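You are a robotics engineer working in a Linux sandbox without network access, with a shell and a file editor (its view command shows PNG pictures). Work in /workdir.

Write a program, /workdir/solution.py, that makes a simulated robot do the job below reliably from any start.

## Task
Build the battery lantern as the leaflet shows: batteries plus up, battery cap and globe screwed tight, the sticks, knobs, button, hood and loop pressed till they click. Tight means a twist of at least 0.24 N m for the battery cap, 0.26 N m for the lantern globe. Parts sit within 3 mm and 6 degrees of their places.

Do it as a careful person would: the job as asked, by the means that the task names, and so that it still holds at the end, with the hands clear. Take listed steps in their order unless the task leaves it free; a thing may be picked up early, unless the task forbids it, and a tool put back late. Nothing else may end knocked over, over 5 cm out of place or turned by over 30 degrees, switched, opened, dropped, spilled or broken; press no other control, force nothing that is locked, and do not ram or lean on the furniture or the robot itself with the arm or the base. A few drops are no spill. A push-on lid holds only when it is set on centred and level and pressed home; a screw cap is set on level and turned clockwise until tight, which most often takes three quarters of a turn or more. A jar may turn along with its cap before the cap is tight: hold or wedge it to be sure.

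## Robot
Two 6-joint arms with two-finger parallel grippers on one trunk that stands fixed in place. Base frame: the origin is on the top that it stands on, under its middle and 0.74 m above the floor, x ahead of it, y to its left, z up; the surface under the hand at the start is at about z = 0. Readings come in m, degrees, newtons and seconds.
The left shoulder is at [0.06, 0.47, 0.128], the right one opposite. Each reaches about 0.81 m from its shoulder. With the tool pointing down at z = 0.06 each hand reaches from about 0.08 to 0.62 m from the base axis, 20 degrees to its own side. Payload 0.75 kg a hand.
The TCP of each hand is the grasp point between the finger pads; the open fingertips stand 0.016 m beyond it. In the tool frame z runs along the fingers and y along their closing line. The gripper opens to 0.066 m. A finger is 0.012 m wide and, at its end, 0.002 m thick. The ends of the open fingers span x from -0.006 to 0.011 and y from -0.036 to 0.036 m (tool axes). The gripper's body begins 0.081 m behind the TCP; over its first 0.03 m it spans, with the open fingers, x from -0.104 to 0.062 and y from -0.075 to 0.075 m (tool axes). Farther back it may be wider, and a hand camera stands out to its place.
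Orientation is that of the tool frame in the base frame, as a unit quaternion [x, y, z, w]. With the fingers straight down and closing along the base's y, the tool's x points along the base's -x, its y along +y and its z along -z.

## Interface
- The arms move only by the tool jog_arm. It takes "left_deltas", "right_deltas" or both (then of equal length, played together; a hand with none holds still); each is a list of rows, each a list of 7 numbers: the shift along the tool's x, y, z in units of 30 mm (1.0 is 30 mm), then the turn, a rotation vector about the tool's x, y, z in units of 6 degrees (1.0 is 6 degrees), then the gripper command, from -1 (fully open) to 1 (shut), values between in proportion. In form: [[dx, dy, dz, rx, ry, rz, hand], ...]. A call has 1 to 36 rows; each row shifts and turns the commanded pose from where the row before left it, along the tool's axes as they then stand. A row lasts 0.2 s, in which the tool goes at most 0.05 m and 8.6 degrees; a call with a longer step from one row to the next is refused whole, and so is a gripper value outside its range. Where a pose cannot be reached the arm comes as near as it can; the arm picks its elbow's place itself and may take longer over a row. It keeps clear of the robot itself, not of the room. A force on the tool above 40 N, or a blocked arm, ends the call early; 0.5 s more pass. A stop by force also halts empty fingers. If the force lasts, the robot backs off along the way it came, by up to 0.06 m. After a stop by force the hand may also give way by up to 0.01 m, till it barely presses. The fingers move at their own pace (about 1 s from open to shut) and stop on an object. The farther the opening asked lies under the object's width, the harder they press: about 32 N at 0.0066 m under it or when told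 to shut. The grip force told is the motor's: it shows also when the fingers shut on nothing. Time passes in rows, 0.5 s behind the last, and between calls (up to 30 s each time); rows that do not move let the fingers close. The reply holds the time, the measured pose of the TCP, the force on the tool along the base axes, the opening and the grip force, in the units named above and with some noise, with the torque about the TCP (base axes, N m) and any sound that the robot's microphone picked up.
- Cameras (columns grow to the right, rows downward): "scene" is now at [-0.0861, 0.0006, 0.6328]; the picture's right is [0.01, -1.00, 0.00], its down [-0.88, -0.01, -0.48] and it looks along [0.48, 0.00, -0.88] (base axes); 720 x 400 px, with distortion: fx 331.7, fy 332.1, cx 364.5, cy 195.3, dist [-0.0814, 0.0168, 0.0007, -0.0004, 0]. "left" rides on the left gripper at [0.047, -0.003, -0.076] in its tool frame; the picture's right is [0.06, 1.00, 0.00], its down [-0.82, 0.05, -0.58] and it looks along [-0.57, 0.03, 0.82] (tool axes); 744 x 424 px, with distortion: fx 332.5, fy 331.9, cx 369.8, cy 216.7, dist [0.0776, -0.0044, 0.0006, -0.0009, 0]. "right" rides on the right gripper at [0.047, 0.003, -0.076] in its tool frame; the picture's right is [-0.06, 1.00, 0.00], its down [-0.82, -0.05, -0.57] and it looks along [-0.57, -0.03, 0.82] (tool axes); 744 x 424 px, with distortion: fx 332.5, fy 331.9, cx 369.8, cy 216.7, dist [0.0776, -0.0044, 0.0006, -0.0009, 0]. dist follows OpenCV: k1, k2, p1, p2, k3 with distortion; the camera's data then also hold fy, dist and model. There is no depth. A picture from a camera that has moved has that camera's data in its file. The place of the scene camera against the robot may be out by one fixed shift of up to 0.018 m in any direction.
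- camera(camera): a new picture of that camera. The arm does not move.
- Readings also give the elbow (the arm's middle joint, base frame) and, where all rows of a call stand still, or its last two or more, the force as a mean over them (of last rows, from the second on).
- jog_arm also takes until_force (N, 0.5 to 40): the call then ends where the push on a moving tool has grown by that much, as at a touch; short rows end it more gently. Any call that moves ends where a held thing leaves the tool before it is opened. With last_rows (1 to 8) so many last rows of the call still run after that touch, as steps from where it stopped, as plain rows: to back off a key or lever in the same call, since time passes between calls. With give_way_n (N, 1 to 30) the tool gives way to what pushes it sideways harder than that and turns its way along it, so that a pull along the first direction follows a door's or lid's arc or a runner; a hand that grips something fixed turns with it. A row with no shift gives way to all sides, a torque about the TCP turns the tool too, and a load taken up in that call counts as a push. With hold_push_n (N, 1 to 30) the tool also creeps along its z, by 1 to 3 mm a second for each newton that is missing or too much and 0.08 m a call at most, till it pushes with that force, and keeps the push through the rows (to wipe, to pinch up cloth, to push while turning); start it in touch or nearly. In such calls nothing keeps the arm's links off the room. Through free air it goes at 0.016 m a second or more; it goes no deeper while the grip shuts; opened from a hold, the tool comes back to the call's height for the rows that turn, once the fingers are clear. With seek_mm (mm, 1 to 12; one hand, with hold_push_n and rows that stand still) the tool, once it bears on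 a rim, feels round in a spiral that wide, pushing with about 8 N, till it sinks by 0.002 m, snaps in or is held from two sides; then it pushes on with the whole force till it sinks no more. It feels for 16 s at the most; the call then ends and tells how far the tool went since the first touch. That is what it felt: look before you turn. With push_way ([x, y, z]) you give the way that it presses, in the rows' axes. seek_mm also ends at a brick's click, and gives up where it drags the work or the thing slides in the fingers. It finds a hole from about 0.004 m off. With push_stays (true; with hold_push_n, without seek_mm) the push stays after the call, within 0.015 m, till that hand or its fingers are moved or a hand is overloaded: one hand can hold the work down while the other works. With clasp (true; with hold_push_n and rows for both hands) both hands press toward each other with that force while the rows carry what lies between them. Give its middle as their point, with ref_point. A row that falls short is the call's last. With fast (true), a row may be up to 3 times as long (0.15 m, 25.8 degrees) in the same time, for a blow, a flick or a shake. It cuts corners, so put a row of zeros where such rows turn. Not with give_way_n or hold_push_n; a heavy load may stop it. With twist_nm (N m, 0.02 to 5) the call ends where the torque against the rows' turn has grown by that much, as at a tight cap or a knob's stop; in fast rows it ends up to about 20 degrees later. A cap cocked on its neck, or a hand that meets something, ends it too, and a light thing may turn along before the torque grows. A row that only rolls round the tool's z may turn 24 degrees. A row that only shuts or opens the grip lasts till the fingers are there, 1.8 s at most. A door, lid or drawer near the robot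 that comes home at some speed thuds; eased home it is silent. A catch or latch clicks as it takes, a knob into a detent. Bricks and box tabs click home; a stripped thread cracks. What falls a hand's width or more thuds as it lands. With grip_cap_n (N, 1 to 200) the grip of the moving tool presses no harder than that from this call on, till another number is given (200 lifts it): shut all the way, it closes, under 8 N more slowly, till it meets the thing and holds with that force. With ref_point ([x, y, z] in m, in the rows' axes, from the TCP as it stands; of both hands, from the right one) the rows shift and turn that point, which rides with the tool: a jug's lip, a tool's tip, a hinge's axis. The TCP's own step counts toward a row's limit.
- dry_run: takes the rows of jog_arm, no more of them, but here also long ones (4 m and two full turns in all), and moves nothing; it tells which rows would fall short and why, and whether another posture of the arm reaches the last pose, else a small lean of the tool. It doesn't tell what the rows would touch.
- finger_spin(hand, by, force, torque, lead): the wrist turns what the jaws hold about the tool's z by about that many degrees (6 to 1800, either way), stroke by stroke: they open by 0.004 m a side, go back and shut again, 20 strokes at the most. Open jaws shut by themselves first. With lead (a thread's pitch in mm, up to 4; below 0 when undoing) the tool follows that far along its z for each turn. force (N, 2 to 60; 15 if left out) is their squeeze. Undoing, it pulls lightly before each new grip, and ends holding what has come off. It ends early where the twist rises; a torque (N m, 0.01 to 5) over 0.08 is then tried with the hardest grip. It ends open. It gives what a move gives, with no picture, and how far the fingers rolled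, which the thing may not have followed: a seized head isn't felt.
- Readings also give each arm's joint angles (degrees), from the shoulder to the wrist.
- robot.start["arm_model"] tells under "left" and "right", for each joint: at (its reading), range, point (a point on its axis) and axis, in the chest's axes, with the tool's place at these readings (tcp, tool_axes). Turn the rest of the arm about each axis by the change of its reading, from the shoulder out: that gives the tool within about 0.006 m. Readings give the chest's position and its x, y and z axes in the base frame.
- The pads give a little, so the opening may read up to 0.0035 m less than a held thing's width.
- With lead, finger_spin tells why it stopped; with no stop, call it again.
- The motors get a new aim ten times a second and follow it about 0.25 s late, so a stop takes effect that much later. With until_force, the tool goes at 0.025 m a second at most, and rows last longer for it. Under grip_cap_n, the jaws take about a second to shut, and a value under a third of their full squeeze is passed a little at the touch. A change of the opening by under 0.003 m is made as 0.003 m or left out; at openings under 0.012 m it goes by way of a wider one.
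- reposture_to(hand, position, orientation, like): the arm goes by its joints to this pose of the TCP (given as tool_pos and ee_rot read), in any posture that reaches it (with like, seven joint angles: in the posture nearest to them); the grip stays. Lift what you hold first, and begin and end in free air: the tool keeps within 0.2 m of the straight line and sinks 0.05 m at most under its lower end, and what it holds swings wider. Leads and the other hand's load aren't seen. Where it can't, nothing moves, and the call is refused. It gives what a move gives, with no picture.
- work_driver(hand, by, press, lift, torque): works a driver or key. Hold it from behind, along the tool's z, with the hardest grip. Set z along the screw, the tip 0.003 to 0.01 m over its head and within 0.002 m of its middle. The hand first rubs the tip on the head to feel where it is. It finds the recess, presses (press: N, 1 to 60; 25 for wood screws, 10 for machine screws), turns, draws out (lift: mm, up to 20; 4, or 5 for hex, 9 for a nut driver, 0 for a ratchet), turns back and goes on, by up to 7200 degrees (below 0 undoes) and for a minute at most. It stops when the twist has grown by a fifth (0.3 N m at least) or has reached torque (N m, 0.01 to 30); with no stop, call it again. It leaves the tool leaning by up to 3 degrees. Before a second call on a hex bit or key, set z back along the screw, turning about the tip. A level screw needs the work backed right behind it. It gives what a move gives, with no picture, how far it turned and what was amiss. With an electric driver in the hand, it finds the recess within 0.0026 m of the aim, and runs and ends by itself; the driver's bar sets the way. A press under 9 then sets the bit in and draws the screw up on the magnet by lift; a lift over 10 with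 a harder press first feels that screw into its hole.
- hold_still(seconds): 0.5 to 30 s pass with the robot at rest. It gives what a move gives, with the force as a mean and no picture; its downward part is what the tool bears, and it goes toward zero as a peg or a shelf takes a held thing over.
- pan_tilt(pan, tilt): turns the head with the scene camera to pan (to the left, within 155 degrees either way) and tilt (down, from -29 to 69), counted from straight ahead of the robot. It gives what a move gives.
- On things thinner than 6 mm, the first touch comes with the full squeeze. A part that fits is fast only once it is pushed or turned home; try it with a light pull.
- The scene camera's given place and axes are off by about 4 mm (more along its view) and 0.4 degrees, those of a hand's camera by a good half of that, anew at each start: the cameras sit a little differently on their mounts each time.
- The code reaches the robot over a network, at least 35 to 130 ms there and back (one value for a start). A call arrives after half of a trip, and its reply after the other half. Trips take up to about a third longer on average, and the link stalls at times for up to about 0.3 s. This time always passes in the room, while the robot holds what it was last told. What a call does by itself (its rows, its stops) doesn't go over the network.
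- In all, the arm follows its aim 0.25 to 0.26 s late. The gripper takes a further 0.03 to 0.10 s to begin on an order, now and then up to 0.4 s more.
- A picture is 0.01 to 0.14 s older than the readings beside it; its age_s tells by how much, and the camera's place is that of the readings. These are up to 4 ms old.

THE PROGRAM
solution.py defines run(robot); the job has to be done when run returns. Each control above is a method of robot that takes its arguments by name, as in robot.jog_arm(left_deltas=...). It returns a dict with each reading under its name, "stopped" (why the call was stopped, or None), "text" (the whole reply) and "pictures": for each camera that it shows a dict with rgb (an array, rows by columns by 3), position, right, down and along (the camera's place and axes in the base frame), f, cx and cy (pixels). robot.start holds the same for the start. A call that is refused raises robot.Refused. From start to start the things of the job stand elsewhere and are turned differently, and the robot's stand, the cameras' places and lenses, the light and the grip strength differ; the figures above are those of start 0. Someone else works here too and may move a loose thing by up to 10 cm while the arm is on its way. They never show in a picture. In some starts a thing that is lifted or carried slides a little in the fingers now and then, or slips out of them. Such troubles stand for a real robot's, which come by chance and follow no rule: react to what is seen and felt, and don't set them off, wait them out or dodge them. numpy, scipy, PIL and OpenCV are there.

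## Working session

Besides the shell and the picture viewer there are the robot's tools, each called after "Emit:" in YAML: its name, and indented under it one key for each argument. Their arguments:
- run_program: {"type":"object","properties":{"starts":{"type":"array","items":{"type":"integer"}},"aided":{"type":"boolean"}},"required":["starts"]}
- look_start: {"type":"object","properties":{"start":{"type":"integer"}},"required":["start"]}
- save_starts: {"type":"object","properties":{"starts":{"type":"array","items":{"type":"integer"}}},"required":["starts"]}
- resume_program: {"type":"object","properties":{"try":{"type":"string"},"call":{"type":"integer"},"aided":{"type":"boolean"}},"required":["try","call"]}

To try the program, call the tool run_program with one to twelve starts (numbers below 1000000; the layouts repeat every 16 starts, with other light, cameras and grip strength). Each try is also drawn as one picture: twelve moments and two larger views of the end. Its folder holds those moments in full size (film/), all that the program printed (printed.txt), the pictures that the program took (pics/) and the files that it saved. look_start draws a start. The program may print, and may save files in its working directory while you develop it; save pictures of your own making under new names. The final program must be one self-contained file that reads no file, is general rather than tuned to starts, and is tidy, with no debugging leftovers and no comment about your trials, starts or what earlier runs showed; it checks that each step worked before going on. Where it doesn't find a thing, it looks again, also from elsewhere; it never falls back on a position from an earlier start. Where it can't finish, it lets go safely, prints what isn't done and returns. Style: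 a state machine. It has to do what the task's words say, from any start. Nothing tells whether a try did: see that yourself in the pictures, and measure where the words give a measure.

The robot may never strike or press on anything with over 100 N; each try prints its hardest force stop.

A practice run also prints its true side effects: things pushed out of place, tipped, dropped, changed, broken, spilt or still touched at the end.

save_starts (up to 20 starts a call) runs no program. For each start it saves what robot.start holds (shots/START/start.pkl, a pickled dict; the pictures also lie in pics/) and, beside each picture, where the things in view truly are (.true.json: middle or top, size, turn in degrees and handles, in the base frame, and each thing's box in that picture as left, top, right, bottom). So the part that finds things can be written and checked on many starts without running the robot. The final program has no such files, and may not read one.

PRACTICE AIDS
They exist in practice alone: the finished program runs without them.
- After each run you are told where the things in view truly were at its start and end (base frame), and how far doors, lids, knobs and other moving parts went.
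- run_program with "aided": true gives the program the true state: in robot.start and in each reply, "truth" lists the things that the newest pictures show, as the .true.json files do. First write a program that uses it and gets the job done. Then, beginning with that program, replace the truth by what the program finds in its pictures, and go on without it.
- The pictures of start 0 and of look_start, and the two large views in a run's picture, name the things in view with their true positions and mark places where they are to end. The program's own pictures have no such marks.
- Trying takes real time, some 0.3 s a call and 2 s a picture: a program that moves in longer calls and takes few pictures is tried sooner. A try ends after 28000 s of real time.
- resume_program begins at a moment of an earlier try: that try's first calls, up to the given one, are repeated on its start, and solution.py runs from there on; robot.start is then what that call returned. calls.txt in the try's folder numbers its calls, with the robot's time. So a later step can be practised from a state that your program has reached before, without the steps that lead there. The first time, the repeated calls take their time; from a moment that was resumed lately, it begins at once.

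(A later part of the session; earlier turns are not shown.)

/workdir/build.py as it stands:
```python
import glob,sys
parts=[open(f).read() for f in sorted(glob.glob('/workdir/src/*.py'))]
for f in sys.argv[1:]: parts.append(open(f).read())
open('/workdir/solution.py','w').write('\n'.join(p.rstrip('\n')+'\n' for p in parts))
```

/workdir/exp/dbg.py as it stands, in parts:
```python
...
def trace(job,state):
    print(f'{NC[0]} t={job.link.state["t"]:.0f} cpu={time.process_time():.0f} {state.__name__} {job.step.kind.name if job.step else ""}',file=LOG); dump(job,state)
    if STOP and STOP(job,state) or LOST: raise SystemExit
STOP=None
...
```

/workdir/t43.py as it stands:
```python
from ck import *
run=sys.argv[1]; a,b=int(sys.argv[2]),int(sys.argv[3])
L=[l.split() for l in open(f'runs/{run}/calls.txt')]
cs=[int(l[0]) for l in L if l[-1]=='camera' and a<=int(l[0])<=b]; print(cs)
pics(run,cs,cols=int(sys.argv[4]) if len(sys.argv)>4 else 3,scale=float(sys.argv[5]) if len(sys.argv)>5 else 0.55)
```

Emit:
resume_program:
  try: "042_start73"
  call: 323

```text
start 73: the program ran to its end; ended at 720 s after 58 calls; force stops 0; side effects: none; picture: runs/045_start73/film.png
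truly, at the start (base frame, m): battery middle [0.362, 0.103, 0.007], turned -90.0 degrees; battery middle [0.226, -0.056, 0.025], turned 70.0 degrees; battery middle [0.398, 0.138, 0.025], turned -82.0 degrees; seal ring middle [0.052, -0.201, 0.004], turned -58.0 degrees; reflector cap middle [0.236, -0.617, 0.01], turned -26.0 degrees; battery cap middle [0.164, -0.029, 0.023], turned -11.0 degrees; led stick middle [0.307, 0.118, 0.044], turned -90.0 degrees; led stick middle [0.307, 0.07, 0.044], turned -90.0 degrees; led stick middle [0.307, 0.022, 0.044], turned -90.0 degrees; lantern globe middle [0.246, -0.318, 0.028], turned 120.0 degrees; lantern hood middle [0.277, -0.463, 0.019], turned -71.0 degrees; carry loop middle [0.248, 0.217, 0.006], turned 58.0 degrees; black knob middle [0.341, -0.139, 0.008], turned -55.0 degrees; red button middle [0.348, -0.222, 0.008], turned 163.0 degrees; white knob middle [0.222, 0.112, 0.008], turned -180.0 degrees; lantern leaflet middle [0.523, -0.19, 0.133], turned -92.0 degrees
truly, at the end (base frame, m): battery middle [0.292, -0.06, 0.007], turned -141.0 degrees; battery middle [0.247, -0.179, 0.045], turned -1.0 degrees; battery middle [0.225, -0.166, 0.045], turned -123.0 degrees; seal ring middle [0.052, -0.201, 0.004], turned -58.0 degrees; battery cap middle [0.164, -0.029, 0.023], turned -11.0 degrees; led stick middle [0.307, 0.118, 0.044], turned -90.0 degrees; led stick middle [0.307, 0.07, 0.044], turned -90.0 degrees; led stick middle [0.307, 0.022, 0.044], turned -90.0 degrees; lantern globe middle [0.246, -0.318, 0.028], turned 120.0 degrees; lantern hood middle [0.277, -0.463, 0.019], turned -71.0 degrees; carry loop middle [0.248, 0.217, 0.006], turned 58.0 degrees; black knob middle [0.176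, -0.151, 0.028], turned -44.0 degrees; red button middle [0.176, -0.179, 0.028], turned -157.0 degrees; white knob middle [0.176, -0.207, 0.028], turned 90.0 degrees; lantern foot middle [0.216, -0.179, 0.03], turned -90.0 degrees; insert leaflet middle [0.464, 0.62, 0.133], turned -90.0 degrees
Setback in approach: something is in the fingers' way
```

```bash
cd /workdir && cat runs/045_start73/log.txt | grep -v "\[pic" | head -70; python t43.py 045_start73 320 385 4 0.5
```

```text
   resumed 042_start73 323 569.8 569.8
323 t=570 cpu=1 inspect battery
   confirm 0.76 86 -0.0107
   other 0.76 86 -0.0116
   other 0.68 86 -0.0097
326 t=578 cpu=9 plan battery
   plan right pitch -90.72 open 0 at [ 0.32 -0.02  0.  ] True None [-0.02 -0.03  0.  ]
327 t=578 cpu=17 approach battery
   hover 0.62 36 [-0.8 -1.4  0.8  0.   0.1 -0.5] [341.76 -31.96   4.83]
      v [ 1.3  1.7 11.1] [1.5 2.  0.4]
      v [-1.  -1.4  4.6] [-1.3 -3.6 -0.4]
      v [-0.2  0.2 -1.9] [ 0.5  0.1 -0.3]
   at grasp [-0.1  0.3  0.1 -0.3  0.1  0. ] [-0.08  0.62 -0.73 -0.38  0.58 -0.12]
335 t=600 cpu=17 shove battery
   shoved [ 0.32 -0.05  0.02] [0.4 1.7 0.3]
338 t=606 cpu=17 survey battery
340 t=612 cpu=18 inspect battery
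   confirm 0.68 98 -0.003
   other 0.67 98 -0.006
   other 0.54 98 0.0242
343 t=620 cpu=28 plan battery
   plan right pitch -115.0 open 0.028 at [ 0.3  -0.04  0.01] True [0.1  0.06 0.01] None
344 t=620 cpu=31 approach battery
   hover 0.81 68 [-1.6  1.6 -0.4 -0.1 -0.1 -0.5] [320.07 -57.12   6.15]
      v [ 1.3 -0.4  7.6] [ 0.9  0.8 -0.6]
      v [1.  1.3 2.4] [-0.2 -1.   3.5]
!! Setback in approach: something is in the fingers' way
350 t=641 cpu=31 recover battery
352 t=645 cpu=31 survey battery
354 t=651 cpu=32 inspect battery
   confirm 0.69 98 -0.0119
   other 0.69 98 -0.034
   other 0.67 98 -0.0145
357 t=658 cpu=41 plan battery
   plan right pitch 90.68 open 0 at [ 0.3  -0.04  0.  ] True None [-0.01 -0.03  0.  ]
358 t=658 cpu=51 approach battery
   hover 0.67 62 [ 0.3 -2.1 -0.3 -0.3 -0.3  1.1] [321.73 -59.3    5.01]
      v [-0.4  0.1  4.8] [-0.9 -2.7  0.3]
      v [ 0.1  0.1 -0.4] [-1.9 -2.4 -0.2]
   at grasp [-0.3 -0.9 -0.3 -0.1  0.1 -0.1] [ 0.14  0.22 -0.43 -0.5   0.63  0.13]
366 t=687 cpu=52 shove battery
   shoved [ 0.31 -0.07  0.02] [ 1.4  2.7 -0.2]
369 t=694 cpu=52 survey battery
371 t=698 cpu=53 inspect battery
   confirm 0.76 98 -0.0021
   other 0.74 98 -0.0068
   other 0.74 98 -0.0075
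374 t=706 cpu=60 plan battery
   plan right pitch 65.0 open 0.028 at [ 0.29 -0.06  0.01] True None None
375 t=706 cpu=62 approach battery
   hover 0.73 98 [-0.7  0.1  0.2  0.1  0.   0.1] [305.4  -82.58   6.36]
      v [-0.1  0.7 11.2] [ 0.8  0.3 -0.9]
      v [0.6 0.8 3.5] [0.4 0.6 0.2]
      v [-0.9  0.8  0.5] [-0.5  0.8 -0.3]
   at grasp [-0.7 -0.4 -0.6  0.   0.  -0.2] [-0.08  0.16 -0.26 -0.35  0.25  0.01]
381 t=720 cpu=63 take battery
[323, 326, 331, 340, 343, 347, 354, 357, 361, 371, 374, 377]
```

View /workdir/tmp/m.png

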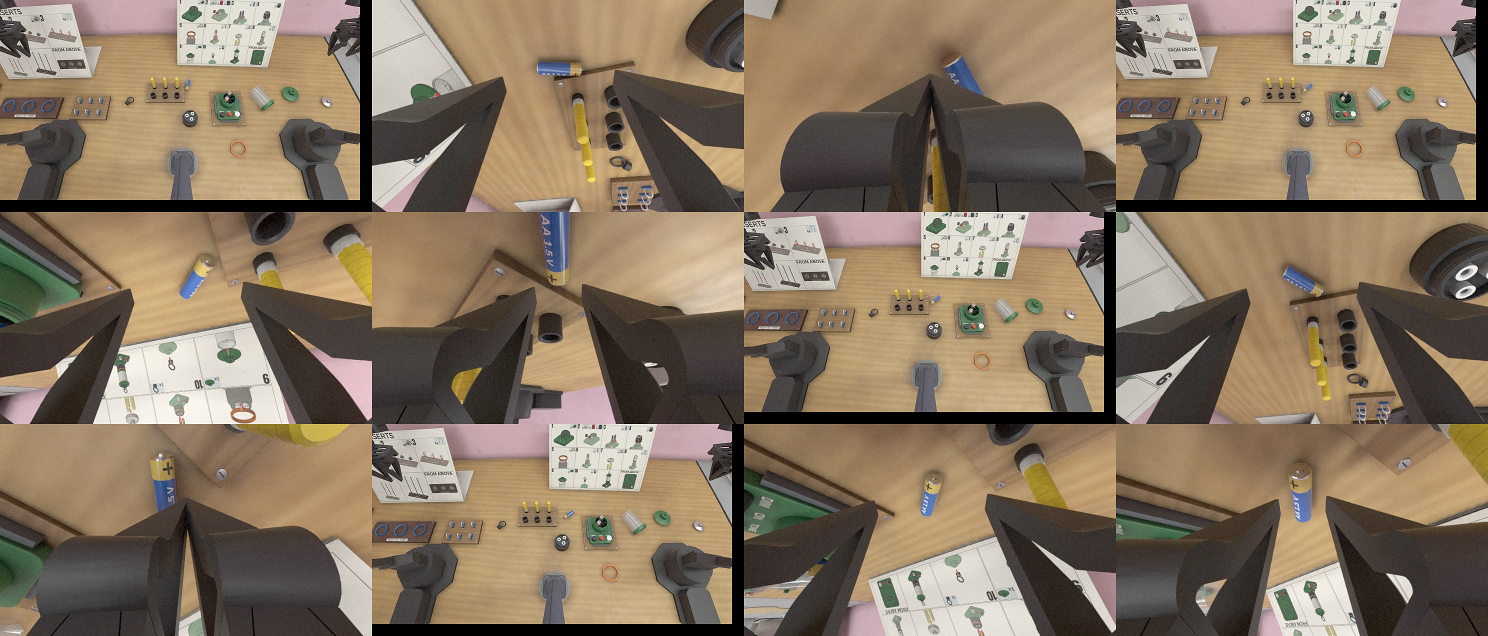

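```bash
cd /workdir && cat > exp/x4.py <<'E'
STOP=lambda job,state: job.setbacks>7
E
sed -i 's/    if STOP and STOP(job,state) or LOST: raise SystemExit/    if STOP and STOP(job,state) or len(LOST)>1: raise SystemExit/' exp/dbg.py && python build.py exp/dbg.py exp/x4.py && cp -r src bak/s36
```

```text
(no output)
```

Emit:
run_program:
  starts: [76,77,78,79,80,81,82,83,84,85,86,87]

```text
start 76: the program ran to its end; ended at 1553 s after 923 calls; force stops 0; side effects: none; picture: runs/046_start76/film.png
truly, at the start (base frame, m): battery middle [0.213, 0.044, 0.025], turned -19.0 degrees; battery middle [0.261, 0.037, 0.025], turned 147.0 degrees; battery middle [0.191, 0.173, 0.025], turned 141.0 degrees; seal ring middle [0.276, -0.248, 0.004], turned -148.0 degrees; reflector cap middle [0.178, -0.394, 0.01], turned 99.0 degrees; battery cap middle [0.144, -0.222, 0.023], turned -158.0 degrees; led stick middle [0.307, 0.218, 0.044], turned -90.0 degrees; led stick middle [0.307, 0.17, 0.044], turned -90.0 degrees; led stick middle [0.307, 0.122, 0.044], turned -90.0 degrees; lantern globe middle [0.319, -0.114, 0.028], turned 177.0 degrees; lantern hood middle [0.285, -0.359, 0.019], turned 138.0 degrees; carry loop middle [0.053, 0.285, 0.006], turned 141.0 degrees; black knob middle [0.318, 0.006, 0.008], turned 83.0 degrees; red button middle [0.497, 0.194, 0.008], turned 133.0 degrees; white knob middle [0.131, 0.043, 0.008], turned 137.0 degrees; lantern leaflet middle [0.504, -0.082, 0.133], turned -83.0 degrees
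truly, at the end (base frame, m): seal ring middle [0.231, -0.079, 0.079], turned -142.0 degrees; reflector cap middle [0.228, -0.079, 0.152], turned 143.0 degrees; battery cap middle [0.231, -0.079, 0.069], turned -160.0 degrees; led stick middle [0.22, -0.077, 0.117], turned -106.0 degrees; lantern globe middle [0.231, -0.079, 0.127], turned -40.0 degrees; lantern hood middle [0.231, -0.079, 0.184], turned 176.0 degrees; carry loop middle [0.231, -0.079, 0.215], turned -91.0 degrees; black knob middle [0.175, -0.051, 0.028], turned 83.0 degrees; red button middle [0.175, -0.079, 0.028], turned 154.0 degrees; white knob middle [0.175, -0.107, 0.028], turned 177.0 degrees; wire loop middle [0.241, 0.521, 0.024], turned -90.0 degrees; wire loop middle [0.241, 0.431, 0.024], turned -90.0 degrees; wire loop middle [0.189, 0.521, 0.024], turned -90.0 degrees; wire loop middle [0.189, 0.476, 0.024], turned -90.0 degrees; insert leaflet middle [0.464, 0.72, 0.133], turned -90.0 degrees; led driver middle [0.165, -0.775, 0.009], turned -78.0 degrees
Setback in aim: stopped in row 8 (left hand): the held thing left the tool; the commanded pose is now the measured one
Setback in plan: no way to take the led stick
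Setback in review: the led stick does not sit in the fingers as it should
Setback in review: stopped in row 31 (right hand): the held thing left the tool; the commanded pose is now the measured one
The lantern is built.

start 77: the program ran to its end; ended at 1289 s after 766 calls; force stops 0; side effects: none; picture: runs/046_start77/film.png
truly, at the start (base frame, m): battery middle [0.24, 0.466, 0.025], turned -51.0 degrees; battery middle [0.436, 0.149, 0.025], turned 43.0 degrees; battery middle [0.188, 0.165, 0.025], turned -89.0 degrees; seal ring middle [0.241, -0.145, 0.004], turned 85.0 degrees; reflector cap middle [0.161, -0.215, 0.01], turned 90.0 degrees; battery cap middle [0.349, 0.174, 0.023], turned 151.0 degrees; led stick middle [0.407, 0.368, 0.044], turned -90.0 degrees; led stick middle [0.407, 0.32, 0.044], turned -90.0 degrees; led stick middle [0.407, 0.272, 0.044], turned -90.0 degrees; lantern globe middle [0.15, -0.293, 0.028], turned 87.0 degrees; lantern hood middle [0.403, -0.145, 0.019], turned -113.0 degrees; carry loop middle [0.246, 0.301, 0.006], turned -42.0 degrees; black knob middle [0.139, 0.293, 0.008], turned 164.0 degrees; red button middle [0.29, 0.397, 0.008], turned 8.0 degrees; white knob middle [0.309, 0.24, 0.008], turned 78.0 degrees; led driver middle [0.265, -0.625, 0.009], turned -78.0 degrees
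truly, at the end (base frame, m): seal ring middle [0.33, 0.07, 0.079], turned -142.0 degrees; reflector cap middle [0.33, 0.07, 0.151], turned -114.0 degrees; battery cap middle [0.331, 0.07, 0.069], turned 151.0 degrees; led stick middle [0.324, 0.081, 0.116], turned -126.0 degrees; led stick middle [0.324, 0.06, 0.116], turned 154.0 degrees; lantern globe middle [0.331, 0.07, 0.127], turned 97.0 degrees; lantern hood middle [0.331, 0.07, 0.184], turned -43.0 degrees; carry loop middle [0.331, 0.07, 0.215], turned 90.0 degrees; black knob middle [0.274, 0.098, 0.028], turned 175.0 degrees; red button middle [0.275, 0.07, 0.028], turned -62.0 degrees; white knob middle [0.275, 0.042, 0.028], turned 59.0 degrees; led driver middle [0.265, -0.625, 0.009], turned -78.0 degrees; brown kit box left side middle [0.253, -0.759, 0.002], turned to -0.0 degrees (shut 90.0, open 0.0); brown kit box left back ear middle [0.339, -0.76, 0.002], turned to 0.0 degrees (shut 90.0, open 0.0); brown kit box left front ear middle [0.166, -0.759, 0.002], turned to -0.0 degrees (shut 90.0, open 0.0); brown kit box left lid wing middle [0.422, -0.77, 0.002], turned to 0.0 degrees (shut 90.0, open 0.0)
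truly, parts that move: brown kit box left side turns from 90 (shut) to 0 (open) degrees: -0 at the start, -0 to -0 on the way, -0 at the end; brown kit box left back ear turns from 90 (shut) to 0 (open) degrees: 0 at the start, 0 to 0 on the way, 0 at the end; brown kit box left front ear turns from 90 (shut) to 0 (open) degrees: -0 at the start, -0 to -0 on the way, -0 at the end; brown kit box left lid wing turns from 90 (shut) to 0 (open) degrees: 0 at the start, 0 to 0 on the way, 0 at the end
The lantern is built.

start 78: the program ran to its end; ended at 1343 s after 814 calls; force stops 0; side effects: none; picture: runs/046_start78/film.png
truly, at the start (base frame, m): battery middle [0.428, 0.26, 0.025], turned -3.0 degrees; battery middle [0.267, 0.127, 0.025], turned 72.0 degrees; battery middle [0.231, 0.256, 0.025], turned 49.0 degrees; seal ring middle [0.569, -0.382, 0.004], turned 169.0 degrees; reflector cap middle [0.267, -0.276, 0.01], turned 89.0 degrees; battery cap middle [0.169, -0.303, 0.023], turned -155.0 degrees; led stick middle [0.407, 0.168, 0.044], turned -90.0 degrees; led stick middle [0.407, 0.12, 0.044], turned -90.0 degrees; led stick middle [0.407, 0.072, 0.044], turned -90.0 degrees; lantern globe middle [0.293, -0.032, 0.028], turned 69.0 degrees; lantern hood middle [0.05, -0.291, 0.019], turned 91.0 degrees; carry loop middle [0.1, -0.056, 0.006], turned 0.0 degrees; black knob middle [0.307, 0.067, 0.008], turned 46.0 degrees; red button middle [0.225, -0.154, 0.008], turned -49.0 degrees; white knob middle [0.164, -0.136, 0.008], turned 147.0 degrees; lantern foot middle [0.315, -0.13, 0.03], turned -90.0 degrees
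truly, at the end (base frame, m): seal ring middle [0.33, -0.13, 0.079], turned -92.0 degrees; reflector cap middle [0.332, -0.129, 0.151], turned 94.0 degrees; battery cap middle [0.331, -0.13, 0.069], turned -159.0 degrees; led stick middle [0.339, -0.121, 0.116], turned 116.0 degrees; led stick middle [0.335, -0.142, 0.116], turned 18.0 degrees; led stick middle [0.318, -0.128, 0.116], turned 69.0 degrees; lantern globe middle [0.331, -0.13, 0.127], turned -8.0 degrees; lantern hood middle [0.331, -0.13, 0.184], turned 50.0 degrees; carry loop middle [0.331, -0.13, 0.215], turned 89.0 degrees; black knob middle [0.275, -0.103, 0.028], turned 46.0 degrees; red button middle [0.275, -0.131, 0.028], turned 30.0 degrees; white knob middle [0.275, -0.159, 0.028], turned -173.0 degrees; insert leaflet middle [0.564, 0.67, 0.133], turned -90.0 degrees; led driver middle [0.265, -0.825, 0.009], turned -78.0 degrees; lantern foot middle [0.315, -0.13, 0.03], turned -89.0 degrees; switch cap middle [0.263, 0.904, 0.011], turned -160.0 degrees
The lantern is built.

start 79: the program ran to its end; ended at 1399 s after 847 calls; force stops 0; side effects: none; picture: runs/046_start79/film.png
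truly, at the start (base frame, m): battery middle [0.518, 0.289, 0.025], turned -83.0 degrees; battery middle [0.27, 0.167, 0.025], turned 61.0 degrees; battery middle [0.124, 0.339, 0.025], turned 88.0 degrees; seal ring middle [0.404, -0.456, 0.004], turned -130.0 degrees; reflector cap middle [0.172, -0.064, 0.01], turned -16.0 degrees; battery cap middle [0.21, -0.347, 0.023], turned -165.0 degrees; led stick middle [0.407, 0.268, 0.044], turned -90.0 degrees; led stick middle [0.407, 0.22, 0.044], turned -90.0 degrees; led stick middle [0.407, 0.172, 0.044], turned -90.0 degrees; lantern globe middle [0.349, -0.151, 0.028], turned 144.0 degrees; lantern hood middle [0.273, -0.471, 0.019], turned 61.0 degrees; carry loop middle [0.187, 0.324, 0.006], turned 112.0 degrees; black knob middle [0.29, 0.117, 0.008], turned -96.0 degrees; red button middle [0.336, 0.077, 0.008], turned -101.0 degrees; white knob middle [0.457, 0.362, 0.008], turned -87.0 degrees; lantern foot middle [0.315, -0.03, 0.03], turned -90.0 degrees
truly, at the end (base frame, m): seal ring middle [0.331, -0.03, 0.079], turned -90.0 degrees; reflector cap middle [0.332, -0.027, 0.151], turned -15.0 degrees; battery cap middle [0.331, -0.03, 0.069], turned -140.0 degrees; led stick middle [0.319, -0.032, 0.116], turned -112.0 degrees; led stick middle [0.335, -0.018, 0.116], turned -101.0 degrees; lantern globe middle [0.331, -0.03, 0.127], turned 81.0 degrees; lantern hood middle [0.331, -0.03, 0.184], turned 121.0 degrees; carry loop middle [0.331, -0.03, 0.215], turned 90.0 degrees; black knob middle [0.275, -0.002, 0.028], turned -85.0 degrees; red button middle [0.275, -0.03, 0.028], turned -141.0 degrees; white knob middle [0.276, -0.058, 0.028], turned -139.0 degrees; wire loop middle [0.289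, 0.526, 0.024], turned -90.0 degrees; wire loop middle [0.341, 0.524, 0.024], turned -90.0 degrees; wire loop middle [0.289, 0.571, 0.024], turned -90.0 degrees; led driver middle [0.265, -0.725, 0.009], turned -78.0 degrees; insert leaflet middle [0.564, 0.77, 0.133], turned -90.0 degrees
truly, parts that move: brown kit box left back ear turns from 90 (shut) to 0 (open) degrees: 0 at the start, 0 to 0 on the way, 0 at the end; brown kit box left side turns from 90 (shut) to 0 (open) degrees: -0 at the start, -0 to -0 on the way, -0 at the end
The lantern is built.

start 80: the program ran to its end; ended at 1524 s after 909 calls; force stops 0; side effects: none; picture: runs/046_start80/film.png
truly, at the start (base frame, m): battery middle [0.265, 0.136, 0.025], turned -92.0 degrees; battery middle [0.117, 0.061, 0.025], turned 13.0 degrees; battery middle [0.287, 0.203, 0.025], turned -106.0 degrees; seal ring middle [0.407, -0.18, 0.004], turned -34.0 degrees; reflector cap middle [0.273, -0.155, 0.01], turned -167.0 degrees; battery cap middle [0.121, -0.089, 0.023], turned -106.0 degrees; led stick middle [0.407, 0.268, 0.044], turned -90.0 degrees; led stick middle [0.407, 0.22, 0.044], turned -90.0 degrees; led stick middle [0.407, 0.172, 0.044], turned -90.0 degrees; lantern globe middle [0.189, 0.02, 0.028], turned -8.0 degrees; lantern hood middle [0.329, -0.369, 0.019], turned 7.0 degrees; carry loop middle [0.088, 0.31, 0.006], turned 2.0 degrees; black knob middle [0.153, 0.135, 0.008], turned 168.0 degrees; red button middle [0.344, 0.369, 0.008], turned -72.0 degrees; white knob middle [0.334, 0.102, 0.008], turned 27.0 degrees; lantern foot middle [0.315, -0.03, 0.03], turned -90.0 degrees
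truly, at the end (base frame, m): seal ring middle [0.33, -0.03, 0.079], turned -26.0 degrees; reflector cap middle [0.328, -0.031, 0.151], turned -134.0 degrees; battery cap middle [0.33, -0.03, 0.069], turned -131.0 degrees; led stick middle [0.319, -0.035, 0.116], turned -103.0 degrees; led stick middle [0.333, -0.018, 0.116], turned -112.0 degrees; lantern globe middle [0.33, -0.03, 0.127], turned 62.0 degrees; lantern hood middle [0.33, -0.03, 0.184], turned 47.0 degrees; carry loop middle [0.33, -0.03, 0.215], turned 89.0 degrees; black knob middle [0.275, -0.002, 0.028], turned -172.0 degrees; red button middle [0.274, -0.03, 0.028], turned -112.0 degrees; white knob middle [0.274, -0.058, 0.028], turned 17.0 degrees; led driver middle [0.265, -0.725, 0.009], turned -78.0 degrees; insert leaflet middle [0.564, 0.77, 0.133], turned -90.0 degrees; brown kit box left back ear middle [0.338, -0.86, 0.002], turned to 0.0 degrees (shut 90.0, open 0.0); brown kit box left side middle [0.253, -0.859, 0.002], turned to -0.0 degrees (shut 90.0, open 0.0); brown kit box left front ear middle [0.166, -0.86, 0.002], turned to -0.0 degrees (shut 90.0, open 0.0)
truly, parts that move: brown kit box left back ear turns from 90 (shut) to 0 (open) degrees: 0 at the start, 0 to 0 on the way, 0 at the end; brown kit box left side turns from 90 (shut) to 0 (open) degrees: -0 at the start, -0 to -0 on the way, -0 at the end; brown kit box left front ear turns from 90 (shut) to 0 (open) degrees: -0 at the start, -0 to -0 on the way, -0 at the end; brown kit box left lid wing turns from 90 (shut) to 0 (open) degrees: 0 at the start, 0 to 0 on the way, 0 at the end
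Setback in examine: the seal ring is not in its seat
The lantern is built.

start 81: the program ran to its end; ended at 3 s after 1 calls; force stops 0; side effects: none; picture: runs/046_start81/film.png
truly, at the start (base frame, m): battery middle [0.38, 0.312, 0.025], turned -100.0 degrees; battery middle [0.175, 0.073, 0.025], turned -27.0 degrees; battery middle [0.336, 0.098, 0.025], turned 93.0 degrees; seal ring middle [0.033, -0.105, 0.004], turned 62.0 degrees; reflector cap middle [-0.001, -0.215, 0.01], turned -52.0 degrees; battery cap middle [0.331, -0.12, 0.023], turned -119.0 degrees; led stick middle [0.307, 0.268, 0.044], turned -90.0 degrees; led stick middle [0.307, 0.22, 0.044], turned -90.0 degrees; led stick middle [0.307, 0.172, 0.044], turned -90.0 degrees; lantern globe middle [0.237, -0.23, 0.028], turned -124.0 degrees; lantern hood middle [0.415, -0.4, 0.019], turned 1.0 degrees; carry loop middle [0.13, -0.109, 0.007], turned 76.0 degrees; black knob middle [0.379, 0.194, 0.008], turned 101.0 degrees; red button middle [0.074, 0.039, 0.008], turned -100.0 degrees; white knob middle [0.028, 0.181, 0.008], turned 66.0 degrees; lantern leaflet middle [0.5, -0.06, 0.133], turned -87.0 degrees
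truly, at the end (base frame, m): battery middle [0.38, 0.312, 0.025], turned -100.0 degrees; battery middle [0.175, 0.073, 0.025], turned -27.0 degrees; battery middle [0.336, 0.098, 0.025], turned 93.0 degrees; seal ring middle [0.033, -0.105, 0.004], turned 62.0 degrees; reflector cap middle [-0.001, -0.215, 0.01], turned -52.0 degrees; battery cap middle [0.331, -0.12, 0.023], turned -119.0 degrees; led stick middle [0.307, 0.268, 0.044], turned -90.0 degrees; led stick middle [0.307, 0.22, 0.044], turned -90.0 degrees; led stick middle [0.307, 0.172, 0.044], turned -90.0 degrees; lantern globe middle [0.237, -0.23, 0.028], turned -124.0 degrees; lantern hood middle [0.415, -0.4, 0.019], turned 1.0 degrees; carry loop middle [0.13, -0.109, 0.007], turned 76.0 degrees; black knob middle [0.379, 0.194, 0.008], turned 101.0 degrees; red button middle [0.074, 0.039, 0.008], turned -100.0 degrees; white knob middle [0.028, 0.181, 0.008], turned 66.0 degrees; lantern leaflet middle [0.5, -0.06, 0.133], turned -87.0 degrees
  r = _umath_linalg.det(a, signature=signature)
rm/_rotation.pyx", line 1159, in scipy.spatial.transform._rotation.Rotation.from_matrix
    u, s, vh = gufunc(a, signature=signature)
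               ~~~~~~^^^^^^^^^^^^^^^^^^^^^^^^
    raise LinAlgError("SVD did not converge")
numpy.linalg.LinAlgError: SVD did not converge

start 82: the program ran to its end; ended at 1333 s after 804 calls; force stops 0; side effects: none; picture: runs/046_start82/film.png
truly, at the start (base frame, m): battery middle [0.431, -0.002, 0.025], turned -158.0 degrees; battery middle [0.185, 0.472, 0.025], turned -85.0 degrees; battery middle [0.486, 0.402, 0.025], turned -110.0 degrees; seal ring middle [0.226, -0.34, 0.004], turned -12.0 degrees; reflector cap middle [0.421, -0.085, 0.01], turned 141.0 degrees; battery cap middle [0.304, -0.086, 0.023], turned -176.0 degrees; led stick middle [0.407, 0.368, 0.044], turned -90.0 degrees; led stick middle [0.407, 0.32, 0.044], turned -90.0 degrees; led stick middle [0.407, 0.272, 0.044], turned -90.0 degrees; lantern globe middle [0.197, 0.077, 0.028], turned -36.0 degrees; lantern hood middle [0.286, -0.212, 0.019], turned -141.0 degrees; carry loop middle [0.305, 0.202, 0.006], turned 148.0 degrees; black knob middle [0.245, 0.194, 0.008], turned 170.0 degrees; red button middle [0.584, 0.32, 0.008], turned -27.0 degrees; white knob middle [0.295, 0.334, 0.008], turned 87.0 degrees; lantern foot middle [0.315, 0.07, 0.03], turned -90.0 degrees
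truly, at the end (base frame, m): seal ring middle [0.331, 0.07, 0.079], turned 136.0 degrees; reflector cap middle [0.33, 0.071, 0.151], turned -125.0 degrees; battery cap middle [0.331, 0.07, 0.069], turned 22.0 degrees; led stick middle [0.326, 0.082, 0.116], turned -142.0 degrees; led stick middle [0.323, 0.06, 0.116], turned -112.0 degrees; lantern globe middle [0.331, 0.07, 0.127], turned 104.0 degrees; lantern hood middle [0.331, 0.07, 0.184], turned -96.0 degrees; carry loop middle [0.331, 0.07, 0.215], turned 90.0 degrees; black knob middle [0.274, 0.097, 0.028], turned -179.0 degrees; red button middle [0.275, 0.069, 0.028], turned 173.0 degrees; white knob middle [0.275, 0.041, 0.028], turned 58.0 degrees; wire loop middle [0.289, 0.579, 0.024], turned -90.0 degrees; wire loop middle [0.289, 0.626, 0.024], turned -90.0 degrees; led driver middle [0.265, -0.625, 0.009], turned -78.0 degrees; wire loop middle [0.289, 0.671, 0.024], turned -90.0 degrees; wire loop middle [0.341, 0.671, 0.024], turned -90.0 degrees
truly, parts that move: brown kit box left back ear turns from 90 (shut) to 0 (open) degrees: 0 at the start, 0 to 0 on the way, 0 at the end; brown kit box left side turns from 90 (shut) to 0 (open) degrees: -0 at the start, -0 to -0 on the way, -0 at the end; brown kit box left front ear turns from 90 (shut) to 0 (open) degrees: -0 at the start, -0 to -0 on the way, -0 at the end
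The lantern is built.

start 83: the program ran to its end; ended at 1309 s after 762 calls; force stops 0; side effects: none; picture: runs/046_start83/film.png
truly, at the start (base frame, m): battery middle [0.211, -0.121, 0.025], turned 112.0 degrees; battery middle [0.203, 0.161, 0.025], turned -57.0 degrees; battery middle [0.18, 0.126, 0.025], turned -45.0 degrees; seal ring middle [0.157, -0.268, 0.004], turned 179.0 degrees; reflector cap middle [0.333, -0.32, 0.01], turned -92.0 degrees; battery cap middle [0.279, 0.113, 0.023], turned -100.0 degrees; led stick middle [0.407, 0.268, 0.044], turned -90.0 degrees; led stick middle [0.407, 0.22, 0.044], turned -90.0 degrees; led stick middle [0.407, 0.172, 0.044], turned -90.0 degrees; lantern globe middle [0.129, 0.01, 0.028], turned 143.0 degrees; lantern hood middle [0.186, -0.362, 0.019], turned -26.0 degrees; carry loop middle [0.457, 0.082, 0.006], turned -43.0 degrees; black knob middle [0.198, 0.262, 0.008], turned 126.0 degrees; red button middle [0.394, -0.179, 0.008], turned -95.0 degrees; white knob middle [0.537, 0.236, 0.008], turned -122.0 degrees; lantern foot middle [0.315, -0.03, 0.03], turned -90.0 degrees
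truly, at the end (base frame, m): seal ring middle [0.33, -0.03, 0.079], turned 160.0 degrees; reflector cap middle [0.33, -0.03, 0.151], turned -61.0 degrees; battery cap middle [0.331, -0.031, 0.069], turned -101.0 degrees; led stick middle [0.322, -0.04, 0.116], turned -133.0 degrees; led stick middle [0.326, -0.019, 0.116], turned -103.0 degrees; lantern globe middle [0.331, -0.031, 0.127], turned -45.0 degrees; lantern hood middle [0.331, -0.031, 0.184], turned 112.0 degrees; carry loop middle [0.331, -0.031, 0.215], turned 90.0 degrees; black knob middle [0.275, -0.002, 0.028], turned 134.0 degrees; red button middle [0.275, -0.03, 0.028], turned -45.0 degrees; white knob middle [0.274, -0.058, 0.028], turned -24.0 degrees; led driver middle [0.265, -0.725, 0.009], turned -78.0 degrees; insert leaflet middle [0.564, 0.77, 0.133], turned -90.0 degrees; brown kit box left back ear middle [0.339, -0.86, 0.002], turned to 0.0 degrees (shut 90.0, open 0.0); brown kit box left side middle [0.253, -0.859, 0.002], turned to -0.0 degrees (shut 90.0, open 0.0); brown kit box left front ear middle [0.166, -0.859, 0.002], turned to -0.0 degrees (shut 90.0, open 0.0)
truly, parts that move: brown kit box left back ear turns from 90 (shut) to 0 (open) degrees: 0 at the start, 0 to 0 on the way, 0 at the end; brown kit box left side turns from 90 (shut) to 0 (open) degrees: -0 at the start, -0 to -0 on the way, -0 at the end; brown kit box left front ear turns from 90 (shut) to 0 (open) degrees: -0 at the start, -0 to -0 on the way, -0 at the end
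The lantern is built.

start 84: the program ran to its end; ended at 1413 s after 920 calls; force stops 0; side effects: none; picture: runs/046_start84/film.png
truly, at the start (base frame, m): battery middle [0.425, 0.004, 0.025], turned 154.0 degrees; battery middle [0.214, 0.175, 0.025], turned 141.0 degrees; battery middle [0.107, 0.301, 0.025], turned -54.0 degrees; seal ring middle [0.167, -0.038, 0.004], turned -1.0 degrees; reflector cap middle [0.087, -0.092, 0.01], turned -16.0 degrees; battery cap middle [0.471, -0.248, 0.023], turned 72.0 degrees; led stick middle [0.407, 0.368, 0.044], turned -90.0 degrees; led stick middle [0.407, 0.32, 0.044], turned -90.0 degrees; led stick middle [0.407, 0.272, 0.044], turned -90.0 degrees; lantern globe middle [0.33, -0.24, 0.028], turned -153.0 degrees; lantern hood middle [0.091, -0.31, 0.019], turned -141.0 degrees; carry loop middle [0.503, 0.296, 0.006], turned 135.0 degrees; black knob middle [0.263, 0.235, 0.008], turned 108.0 degrees; red button middle [0.444, 0.18, 0.008], turned 175.0 degrees; white knob middle [0.429, 0.114, 0.008], turned 143.0 degrees; lantern foot middle [0.315, 0.07, 0.03], turned -90.0 degrees
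truly, at the end (base frame, m): seal ring middle [0.331, 0.071, 0.079], turned -1.0 degrees; reflector cap middle [0.329, 0.07, 0.151], turned 104.0 degrees; battery cap middle [0.33, 0.07, 0.069], turned 101.0 degrees; led stick middle [0.318, 0.068, 0.116], turned -94.0 degrees; led stick middle [0.339, 0.061, 0.116], turned -114.0 degrees; lantern globe middle [0.33, 0.07, 0.127], turned -169.0 degrees; lantern hood middle [0.33, 0.07, 0.184], turned -125.0 degrees; carry loop middle [0.33, 0.07, 0.215], turned 90.0 degrees; black knob middle [0.274, 0.098, 0.028], turned 132.0 degrees; red button middle [0.274, 0.07, 0.028], turned -125.0 degrees; white knob middle [0.275, 0.042, 0.028], turned 133.0 degrees; led driver middle [0.265, -0.625, 0.009], turned -78.0 degrees; brown kit box left back ear middle [0.338, -0.76, 0.002], turned to 0.0 degrees (shut 90.0, open 0.0); brown kit box left side middle [0.253, -0.759, 0.002], turned to -0.0 degrees (shut 90.0, open 0.0); brown kit box left front ear middle [0.166, -0.76, 0.002], turned to -0.0 degrees (shut 90.0, open 0.0); brown kit box left lid wing middle [0.422, -0.771, 0.002], turned to 0.0 degrees (shut 90.0, open 0.0)
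truly, parts that move: brown kit box left back ear turns from 90 (shut) to 0 (open) degrees: 0 at the start, 0 to 0 on the way, 0 at the end; brown kit box left side turns from 90 (shut) to 0 (open) degrees: -0 at the start, -0 to -0 on the way, -0 at the end; brown kit box left front ear turns from 90 (shut) to 0 (open) degrees: -0 at the start, -0 to -0 on the way, -0 at the end; brown kit box left lid wing turns from 90 (shut) to 0 (open) degrees: 0 at the start, 0 to 0 on the way, 0 at the end; brown kit box back wall turns from 90 (shut) to 0 (open) degrees: -0 at the start, -0 to -0 on the way, -0 at the end
Setback in aim: stopped in row 5 (left hand): the held thing left the tool; the commanded pose is now the measured one
Setback in examine: the black knob is not in its seat
Setback in examine: the seal ring is not in its seat
Setback in take: stopped in row 4 (left hand): the held thing left the tool; the commanded pose is now the measured one
The lantern is built.

start 85: the program ran to its end; ended at 1253 s after 734 calls; force stops 0; side effects: none; picture: runs/046_start85/film.png
truly, at the start (base frame, m): battery middle [0.415, 0.051, 0.025], turned 173.0 degrees; battery middle [0.48, 0.325, 0.025], turned 12.0 degrees; battery middle [0.416, 0.285, 0.007], turned -90.0 degrees; seal ring middle [0.262, -0.261, 0.004], turned 144.0 degrees; reflector cap middle [0.111, -0.337, 0.01], turned 63.0 degrees; battery cap middle [0.104, -0.02, 0.023], turned 133.0 degrees; led stick middle [0.357, 0.318, 0.044], turned -90.0 degrees; led stick middle [0.357, 0.27, 0.044], turned -90.0 degrees; led stick middle [0.357, 0.222, 0.044], turned -90.0 degrees; lantern globe middle [0.342, -0.124, 0.028], turned 67.0 degrees; lantern hood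 middle [0.107, -0.118, 0.019], turned 93.0 degrees; carry loop middle [0.223, 0.358, 0.006], turned -4.0 degrees; black knob middle [0.249, 0.27, 0.008], turned -12.0 degrees; red button middle [0.142, 0.081, 0.008], turned 125.0 degrees; white knob middle [0.144, 0.287, 0.008], turned 96.0 degrees; lantern foot middle [0.265, 0.02, 0.03], turned -90.0 degrees
truly, at the end (base frame, m): seal ring middle [0.28, 0.02, 0.079], turned -153.0 degrees; reflector cap middle [0.281, 0.021, 0.151], turned -78.0 degrees; battery cap middle [0.281, 0.02, 0.069], turned 131.0 degrees; led stick middle [0.278, 0.033, 0.116], turned -140.0 degrees; led stick middle [0.271, 0.012, 0.116], turned -33.0 degrees; lantern globe middle [0.281, 0.02, 0.127], turned -139.0 degrees; lantern hood middle [0.281, 0.02, 0.184], turned 124.0 degrees; carry loop middle [0.281, 0.02, 0.215], turned 90.0 degrees; black knob middle [0.224, 0.047, 0.028], turned -10.0 degrees; red button middle [0.225, 0.019, 0.028], turned 117.0 degrees; white knob middle [0.225, -0.009, 0.028], turned 107.0 degrees; led driver middle [0.215, -0.675, 0.009], turned -78.0 degrees; brown kit box left back ear middle [0.288, -0.81, 0.002], turned to 0.0 degrees (shut 90.0, open 0.0); brown kit box left side middle [0.203, -0.809, 0.002], turned to -0.0 degrees (shut 90.0, open 0.0); brown kit box left lid wing middle [0.372, -0.821, 0.002], turned to 0.0 degrees (shut 90.0, open 0.0); insert leaflet middle [0.514, 0.82, 0.133], turned -90.0 degrees
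truly, parts that move: brown kit box left back ear turns from 90 (shut) to 0 (open) degrees: 0 at the start, 0 to 0 on the way, 0 at the end; brown kit box left side turns from 90 (shut) to 0 (open) degrees: -0 at the start, -0 to -0 on the way, -0 at the end; brown kit box left lid wing turns from 90 (shut) to 0 (open) degrees: 0 at the start, 0 to 0 on the way, 0 at the end
The lantern is built.

start 86: the program ran to its end; ended at 1283 s after 762 calls; force stops 0; side effects: none; picture: runs/046_start86/film.png
truly, at the start (base frame, m): battery middle [0.114, 0.017, 0.025], turned 125.0 degrees; battery middle [0.278, 0.043, 0.025], turned 4.0 degrees; battery middle [0.45, -0.005, 0.025], turned 128.0 degrees; seal ring middle [0.192, -0.185, 0.004], turned -62.0 degrees; reflector cap middle [0.351, -0.436, 0.01], turned -102.0 degrees; battery cap middle [0.331, -0.273, 0.023], turned 177.0 degrees; led stick middle [0.407, 0.168, 0.044], turned -90.0 degrees; led stick middle [0.407, 0.12, 0.044], turned -90.0 degrees; led stick middle [0.407, 0.072, 0.044], turned -90.0 degrees; lantern globe middle [0.383, -0.542, 0.028], turned 177.0 degrees; lantern hood middle [0.245, -0.494, 0.019], turned -28.0 degrees; carry loop middle [0.166, 0.208, 0.006], turned -89.0 degrees; black knob middle [0.206, 0.253, 0.008], turned -74.0 degrees; red button middle [0.239, -0.003, 0.008], turned -84.0 degrees; white knob middle [0.14, -0.063, 0.008], turned 57.0 degrees; lantern foot middle [0.315, -0.13, 0.03], turned -90.0 degrees
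truly, at the end (base frame, m): seal ring middle [0.33, -0.131, 0.079], turned -92.0 degrees; reflector cap middle [0.333, -0.13, 0.151], turned -62.0 degrees; battery cap middle [0.331, -0.131, 0.069], turned -170.0 degrees; led stick middle [0.333, -0.143, 0.116], turned -40.0 degrees; led stick middle [0.341, -0.123, 0.116], turned 39.0 degrees; led stick middle [0.319, -0.126, 0.116], turned 70.0 degrees; lantern globe middle [0.331, -0.131, 0.127], turned 31.0 degrees; lantern hood middle [0.331, -0.131, 0.184], turned 32.0 degrees; carry loop middle [0.331, -0.131, 0.215], turned 89.0 degrees; black knob middle [0.275, -0.103, 0.028], turned 126.0 degrees; red button middle [0.275, -0.131, 0.028], turned -63.0 degrees; white knob middle [0.275, -0.159, 0.028], turned 38.0 degrees; insert leaflet middle [0.564, 0.67, 0.133], turned -90.0 degrees; led driver middle [0.265, -0.825, 0.009], turned -78.0 degrees
Setback in review: the carry loop does not sit in the fingers as it should
The lantern is built.

start 87: the program ran to its end; ended at 1439 s after 856 calls; force stops 0; side effects: none; picture: runs/046_start87/film.png
truly, at the start (base frame, m): battery middle [0.266, 0.138, 0.025], turned -102.0 degrees; battery middle [0.352, 0.244, 0.035], turned 170.0 degrees; battery middle [0.111, 0.326, 0.025], turned -148.0 degrees; seal ring middle [0.172, -0.343, 0.004], turned 39.0 degrees; reflector cap middle [0.279, -0.266, 0.01], turned 47.0 degrees; battery cap middle [0.157, -0.07, 0.023], turned -116.0 degrees; led stick middle [0.407, 0.268, 0.044], turned -90.0 degrees; led stick middle [0.407, 0.22, 0.044], turned -90.0 degrees; led stick middle [0.407, 0.172, 0.044], turned -90.0 degrees; lantern globe middle [0.433, -0.116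, 0.028], turned -138.0 degrees; lantern hood middle [0.433, -0.273, 0.019], turned -95.0 degrees; carry loop middle [0.192, 0.051, 0.006], turned -70.0 degrees; black knob middle [0.255, 0.051, 0.008], turned -100.0 degrees; red button middle [0.461, -0.015, 0.008], turned 76.0 degrees; white knob middle [0.127, 0.021, 0.008], turned -123.0 degrees; lantern foot middle [0.315, -0.03, 0.03], turned -90.0 degrees
truly, at the end (base frame, m): seal ring middle [0.331, -0.03, 0.079], turned 24.0 degrees; reflector cap middle [0.329, -0.03, 0.151], turned 17.0 degrees; battery cap middle [0.331, -0.03, 0.069], turned -129.0 degrees; led stick middle [0.319, -0.034, 0.116], turned -103.0 degrees; led stick middle [0.341, -0.038, 0.116], turned -131.0 degrees; led stick middle [0.333, -0.017, 0.116], turned -110.0 degrees; lantern globe middle [0.331, -0.03, 0.127], turned 116.0 degrees; lantern hood middle [0.331, -0.03, 0.184], turned -65.0 degrees; carry loop middle [0.331, -0.03, 0.215], turned -91.0 degrees; black knob middle [0.275, -0.003, 0.028], turned -96.0 degrees; red button middle [0.275, -0.031, 0.028], turned 88.0 degrees; white knob middle [0.276, -0.059, 0.028], turned -91.0 degrees; led driver middle [0.265, -0.725, 0.009], turned -78.0 degrees; insert leaflet middle [0.564, 0.77, 0.133], turned -90.0 degrees; brown kit box left back ear middle [0.338, -0.86, 0.002], turned to 0.0 degrees (shut 90.0, open 0.0); brown kit box left side middle [0.253, -0.859, 0.002], turned to -0.0 degrees (shut 90.0, open 0.0)
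truly, parts that move: brown kit box left back ear turns from 90 (shut) to 0 (open) degrees: 0 at the start, 0 to 0 on the way, 0 at the end; brown kit box left side turns from 90 (shut) to 0 (open) degrees: -0 at the start, -0 to -0 on the way, -0 at the end
Setback in approach: the black knob is no longer there
Setback in examine: the seal ring is not in its seat
Setback in take: the fingers missed the seal ring
The lantern is built.
```

```bash
cd /workdir; cat runs/046_start81/log.txt; for r in runs/046_*; do awk -v R=${r: -2} '/^[0-9]+ t=/{s=$1" "$4" "$5" "$6} /route short|^!! Setback|rebased|not felt|not there|untangle|drawn again|shoved/{print R, s, "|", substr($0,1,95)}' $r/log.txt; done
```

```text
0 t=0 cpu=1 start 
Traceback (most recent call last):
  File "solution.py", line 2389, in run
    try: job.run(state)
         ~~~~~~~^^^^^^^
  File "solution.py", line 1771, in run
    state = state()
  File "solution.py", line 1927, in start
    arm.follow([parking(arm)])
    ~~~~~~~~~~^^^^^^^^^^^^^^^^
  File "solution.py", line 779, in follow
    if self.send(aims + [aims[-1], goal - self.droop], pace):
       ~~~~~~~~~^^^^^^^^^^^^^^^^^^^^^^^^^^^^^^^^^^^^^^^^^^^^
  File "solution.py", line 764, in send
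    rows = self.rows(aims, pace)
  File "solution.py", line 750, in rows
    steps = np.array([change_between(after, before) for before, after in zip(frames, frames[1:])])
                      ~~~~~~~~~~~~~~^^^^^^^^^^^^^^^
  File "solution.py", line 58, in change_between
    return np.r_[frame[:3, 3] - origin[:3, 3], turn_of(frame[:3, :3] @ origin[:3, :3].T)]
                                               ~~~~~~~^^^^^^^^^^^^^^^^^^^^^^^^^^^^^^^^^^
  File "solution.py", line 29, in turn_of
    return Rotation.from_matrix(matrix).as_rotvec()
           ~~~~~~~~~~~~~~~~~~~~^^^^^^^^
  File "scipy/spatial/transform/_rotation.pyx", line 1159, in scipy.spatial.transform._rotation.Rotation.from_matrix
numpy.linalg.LinAlgError: SVD did not converge
76 483 aim led stick | !! Setback in aim: stopped in row 8 (left hand): the held thing left the tool; the commanded po
76 491 plan led stick | !! Setback in plan: no way to take the led stick
76 551 review led stick | !! Setback in review: the led stick does not sit in the fingers as it should
76 606 review led stick | !! Setback in review: stopped in row 31 (right hand): the held thing left the tool; the command
78 638 approach globe  |    rebased [-0.21  0.52  0.08 -3.1   0.14  2.48]
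79 651 approach globe  |    rebased [-0.04  0.68 -0.3   2.52 -0.01 -1.91]
80 487 examine seal ring | !! Setback in examine: the seal ring is not in its seat
84 49 aim black knob | !! Setback in aim: stopped in row 5 (left hand): the held thing left the tool; the commanded po
84 52 examine black knob | !! Setback in examine: the black knob is not in its seat
84 459 examine seal ring | !! Setback in examine: the seal ring is not in its seat
84 478 take seal ring | !! Setback in take: stopped in row 4 (left hand): the held thing left the tool; the commanded p
85 265 approach battery  |    rebased [ 0.24  0.61 -0.36  3.25  0.16 -2.55]
86 673 review carry loop | !! Setback in review: the carry loop does not sit in the fingers as it should
87 40 approach black knob | !! Setback in approach: the black knob is no longer there
87 471 examine seal ring | !! Setback in examine: the seal ring is not in its seat
87 489 take seal ring | !! Setback in take: the fingers missed the seal ring
```

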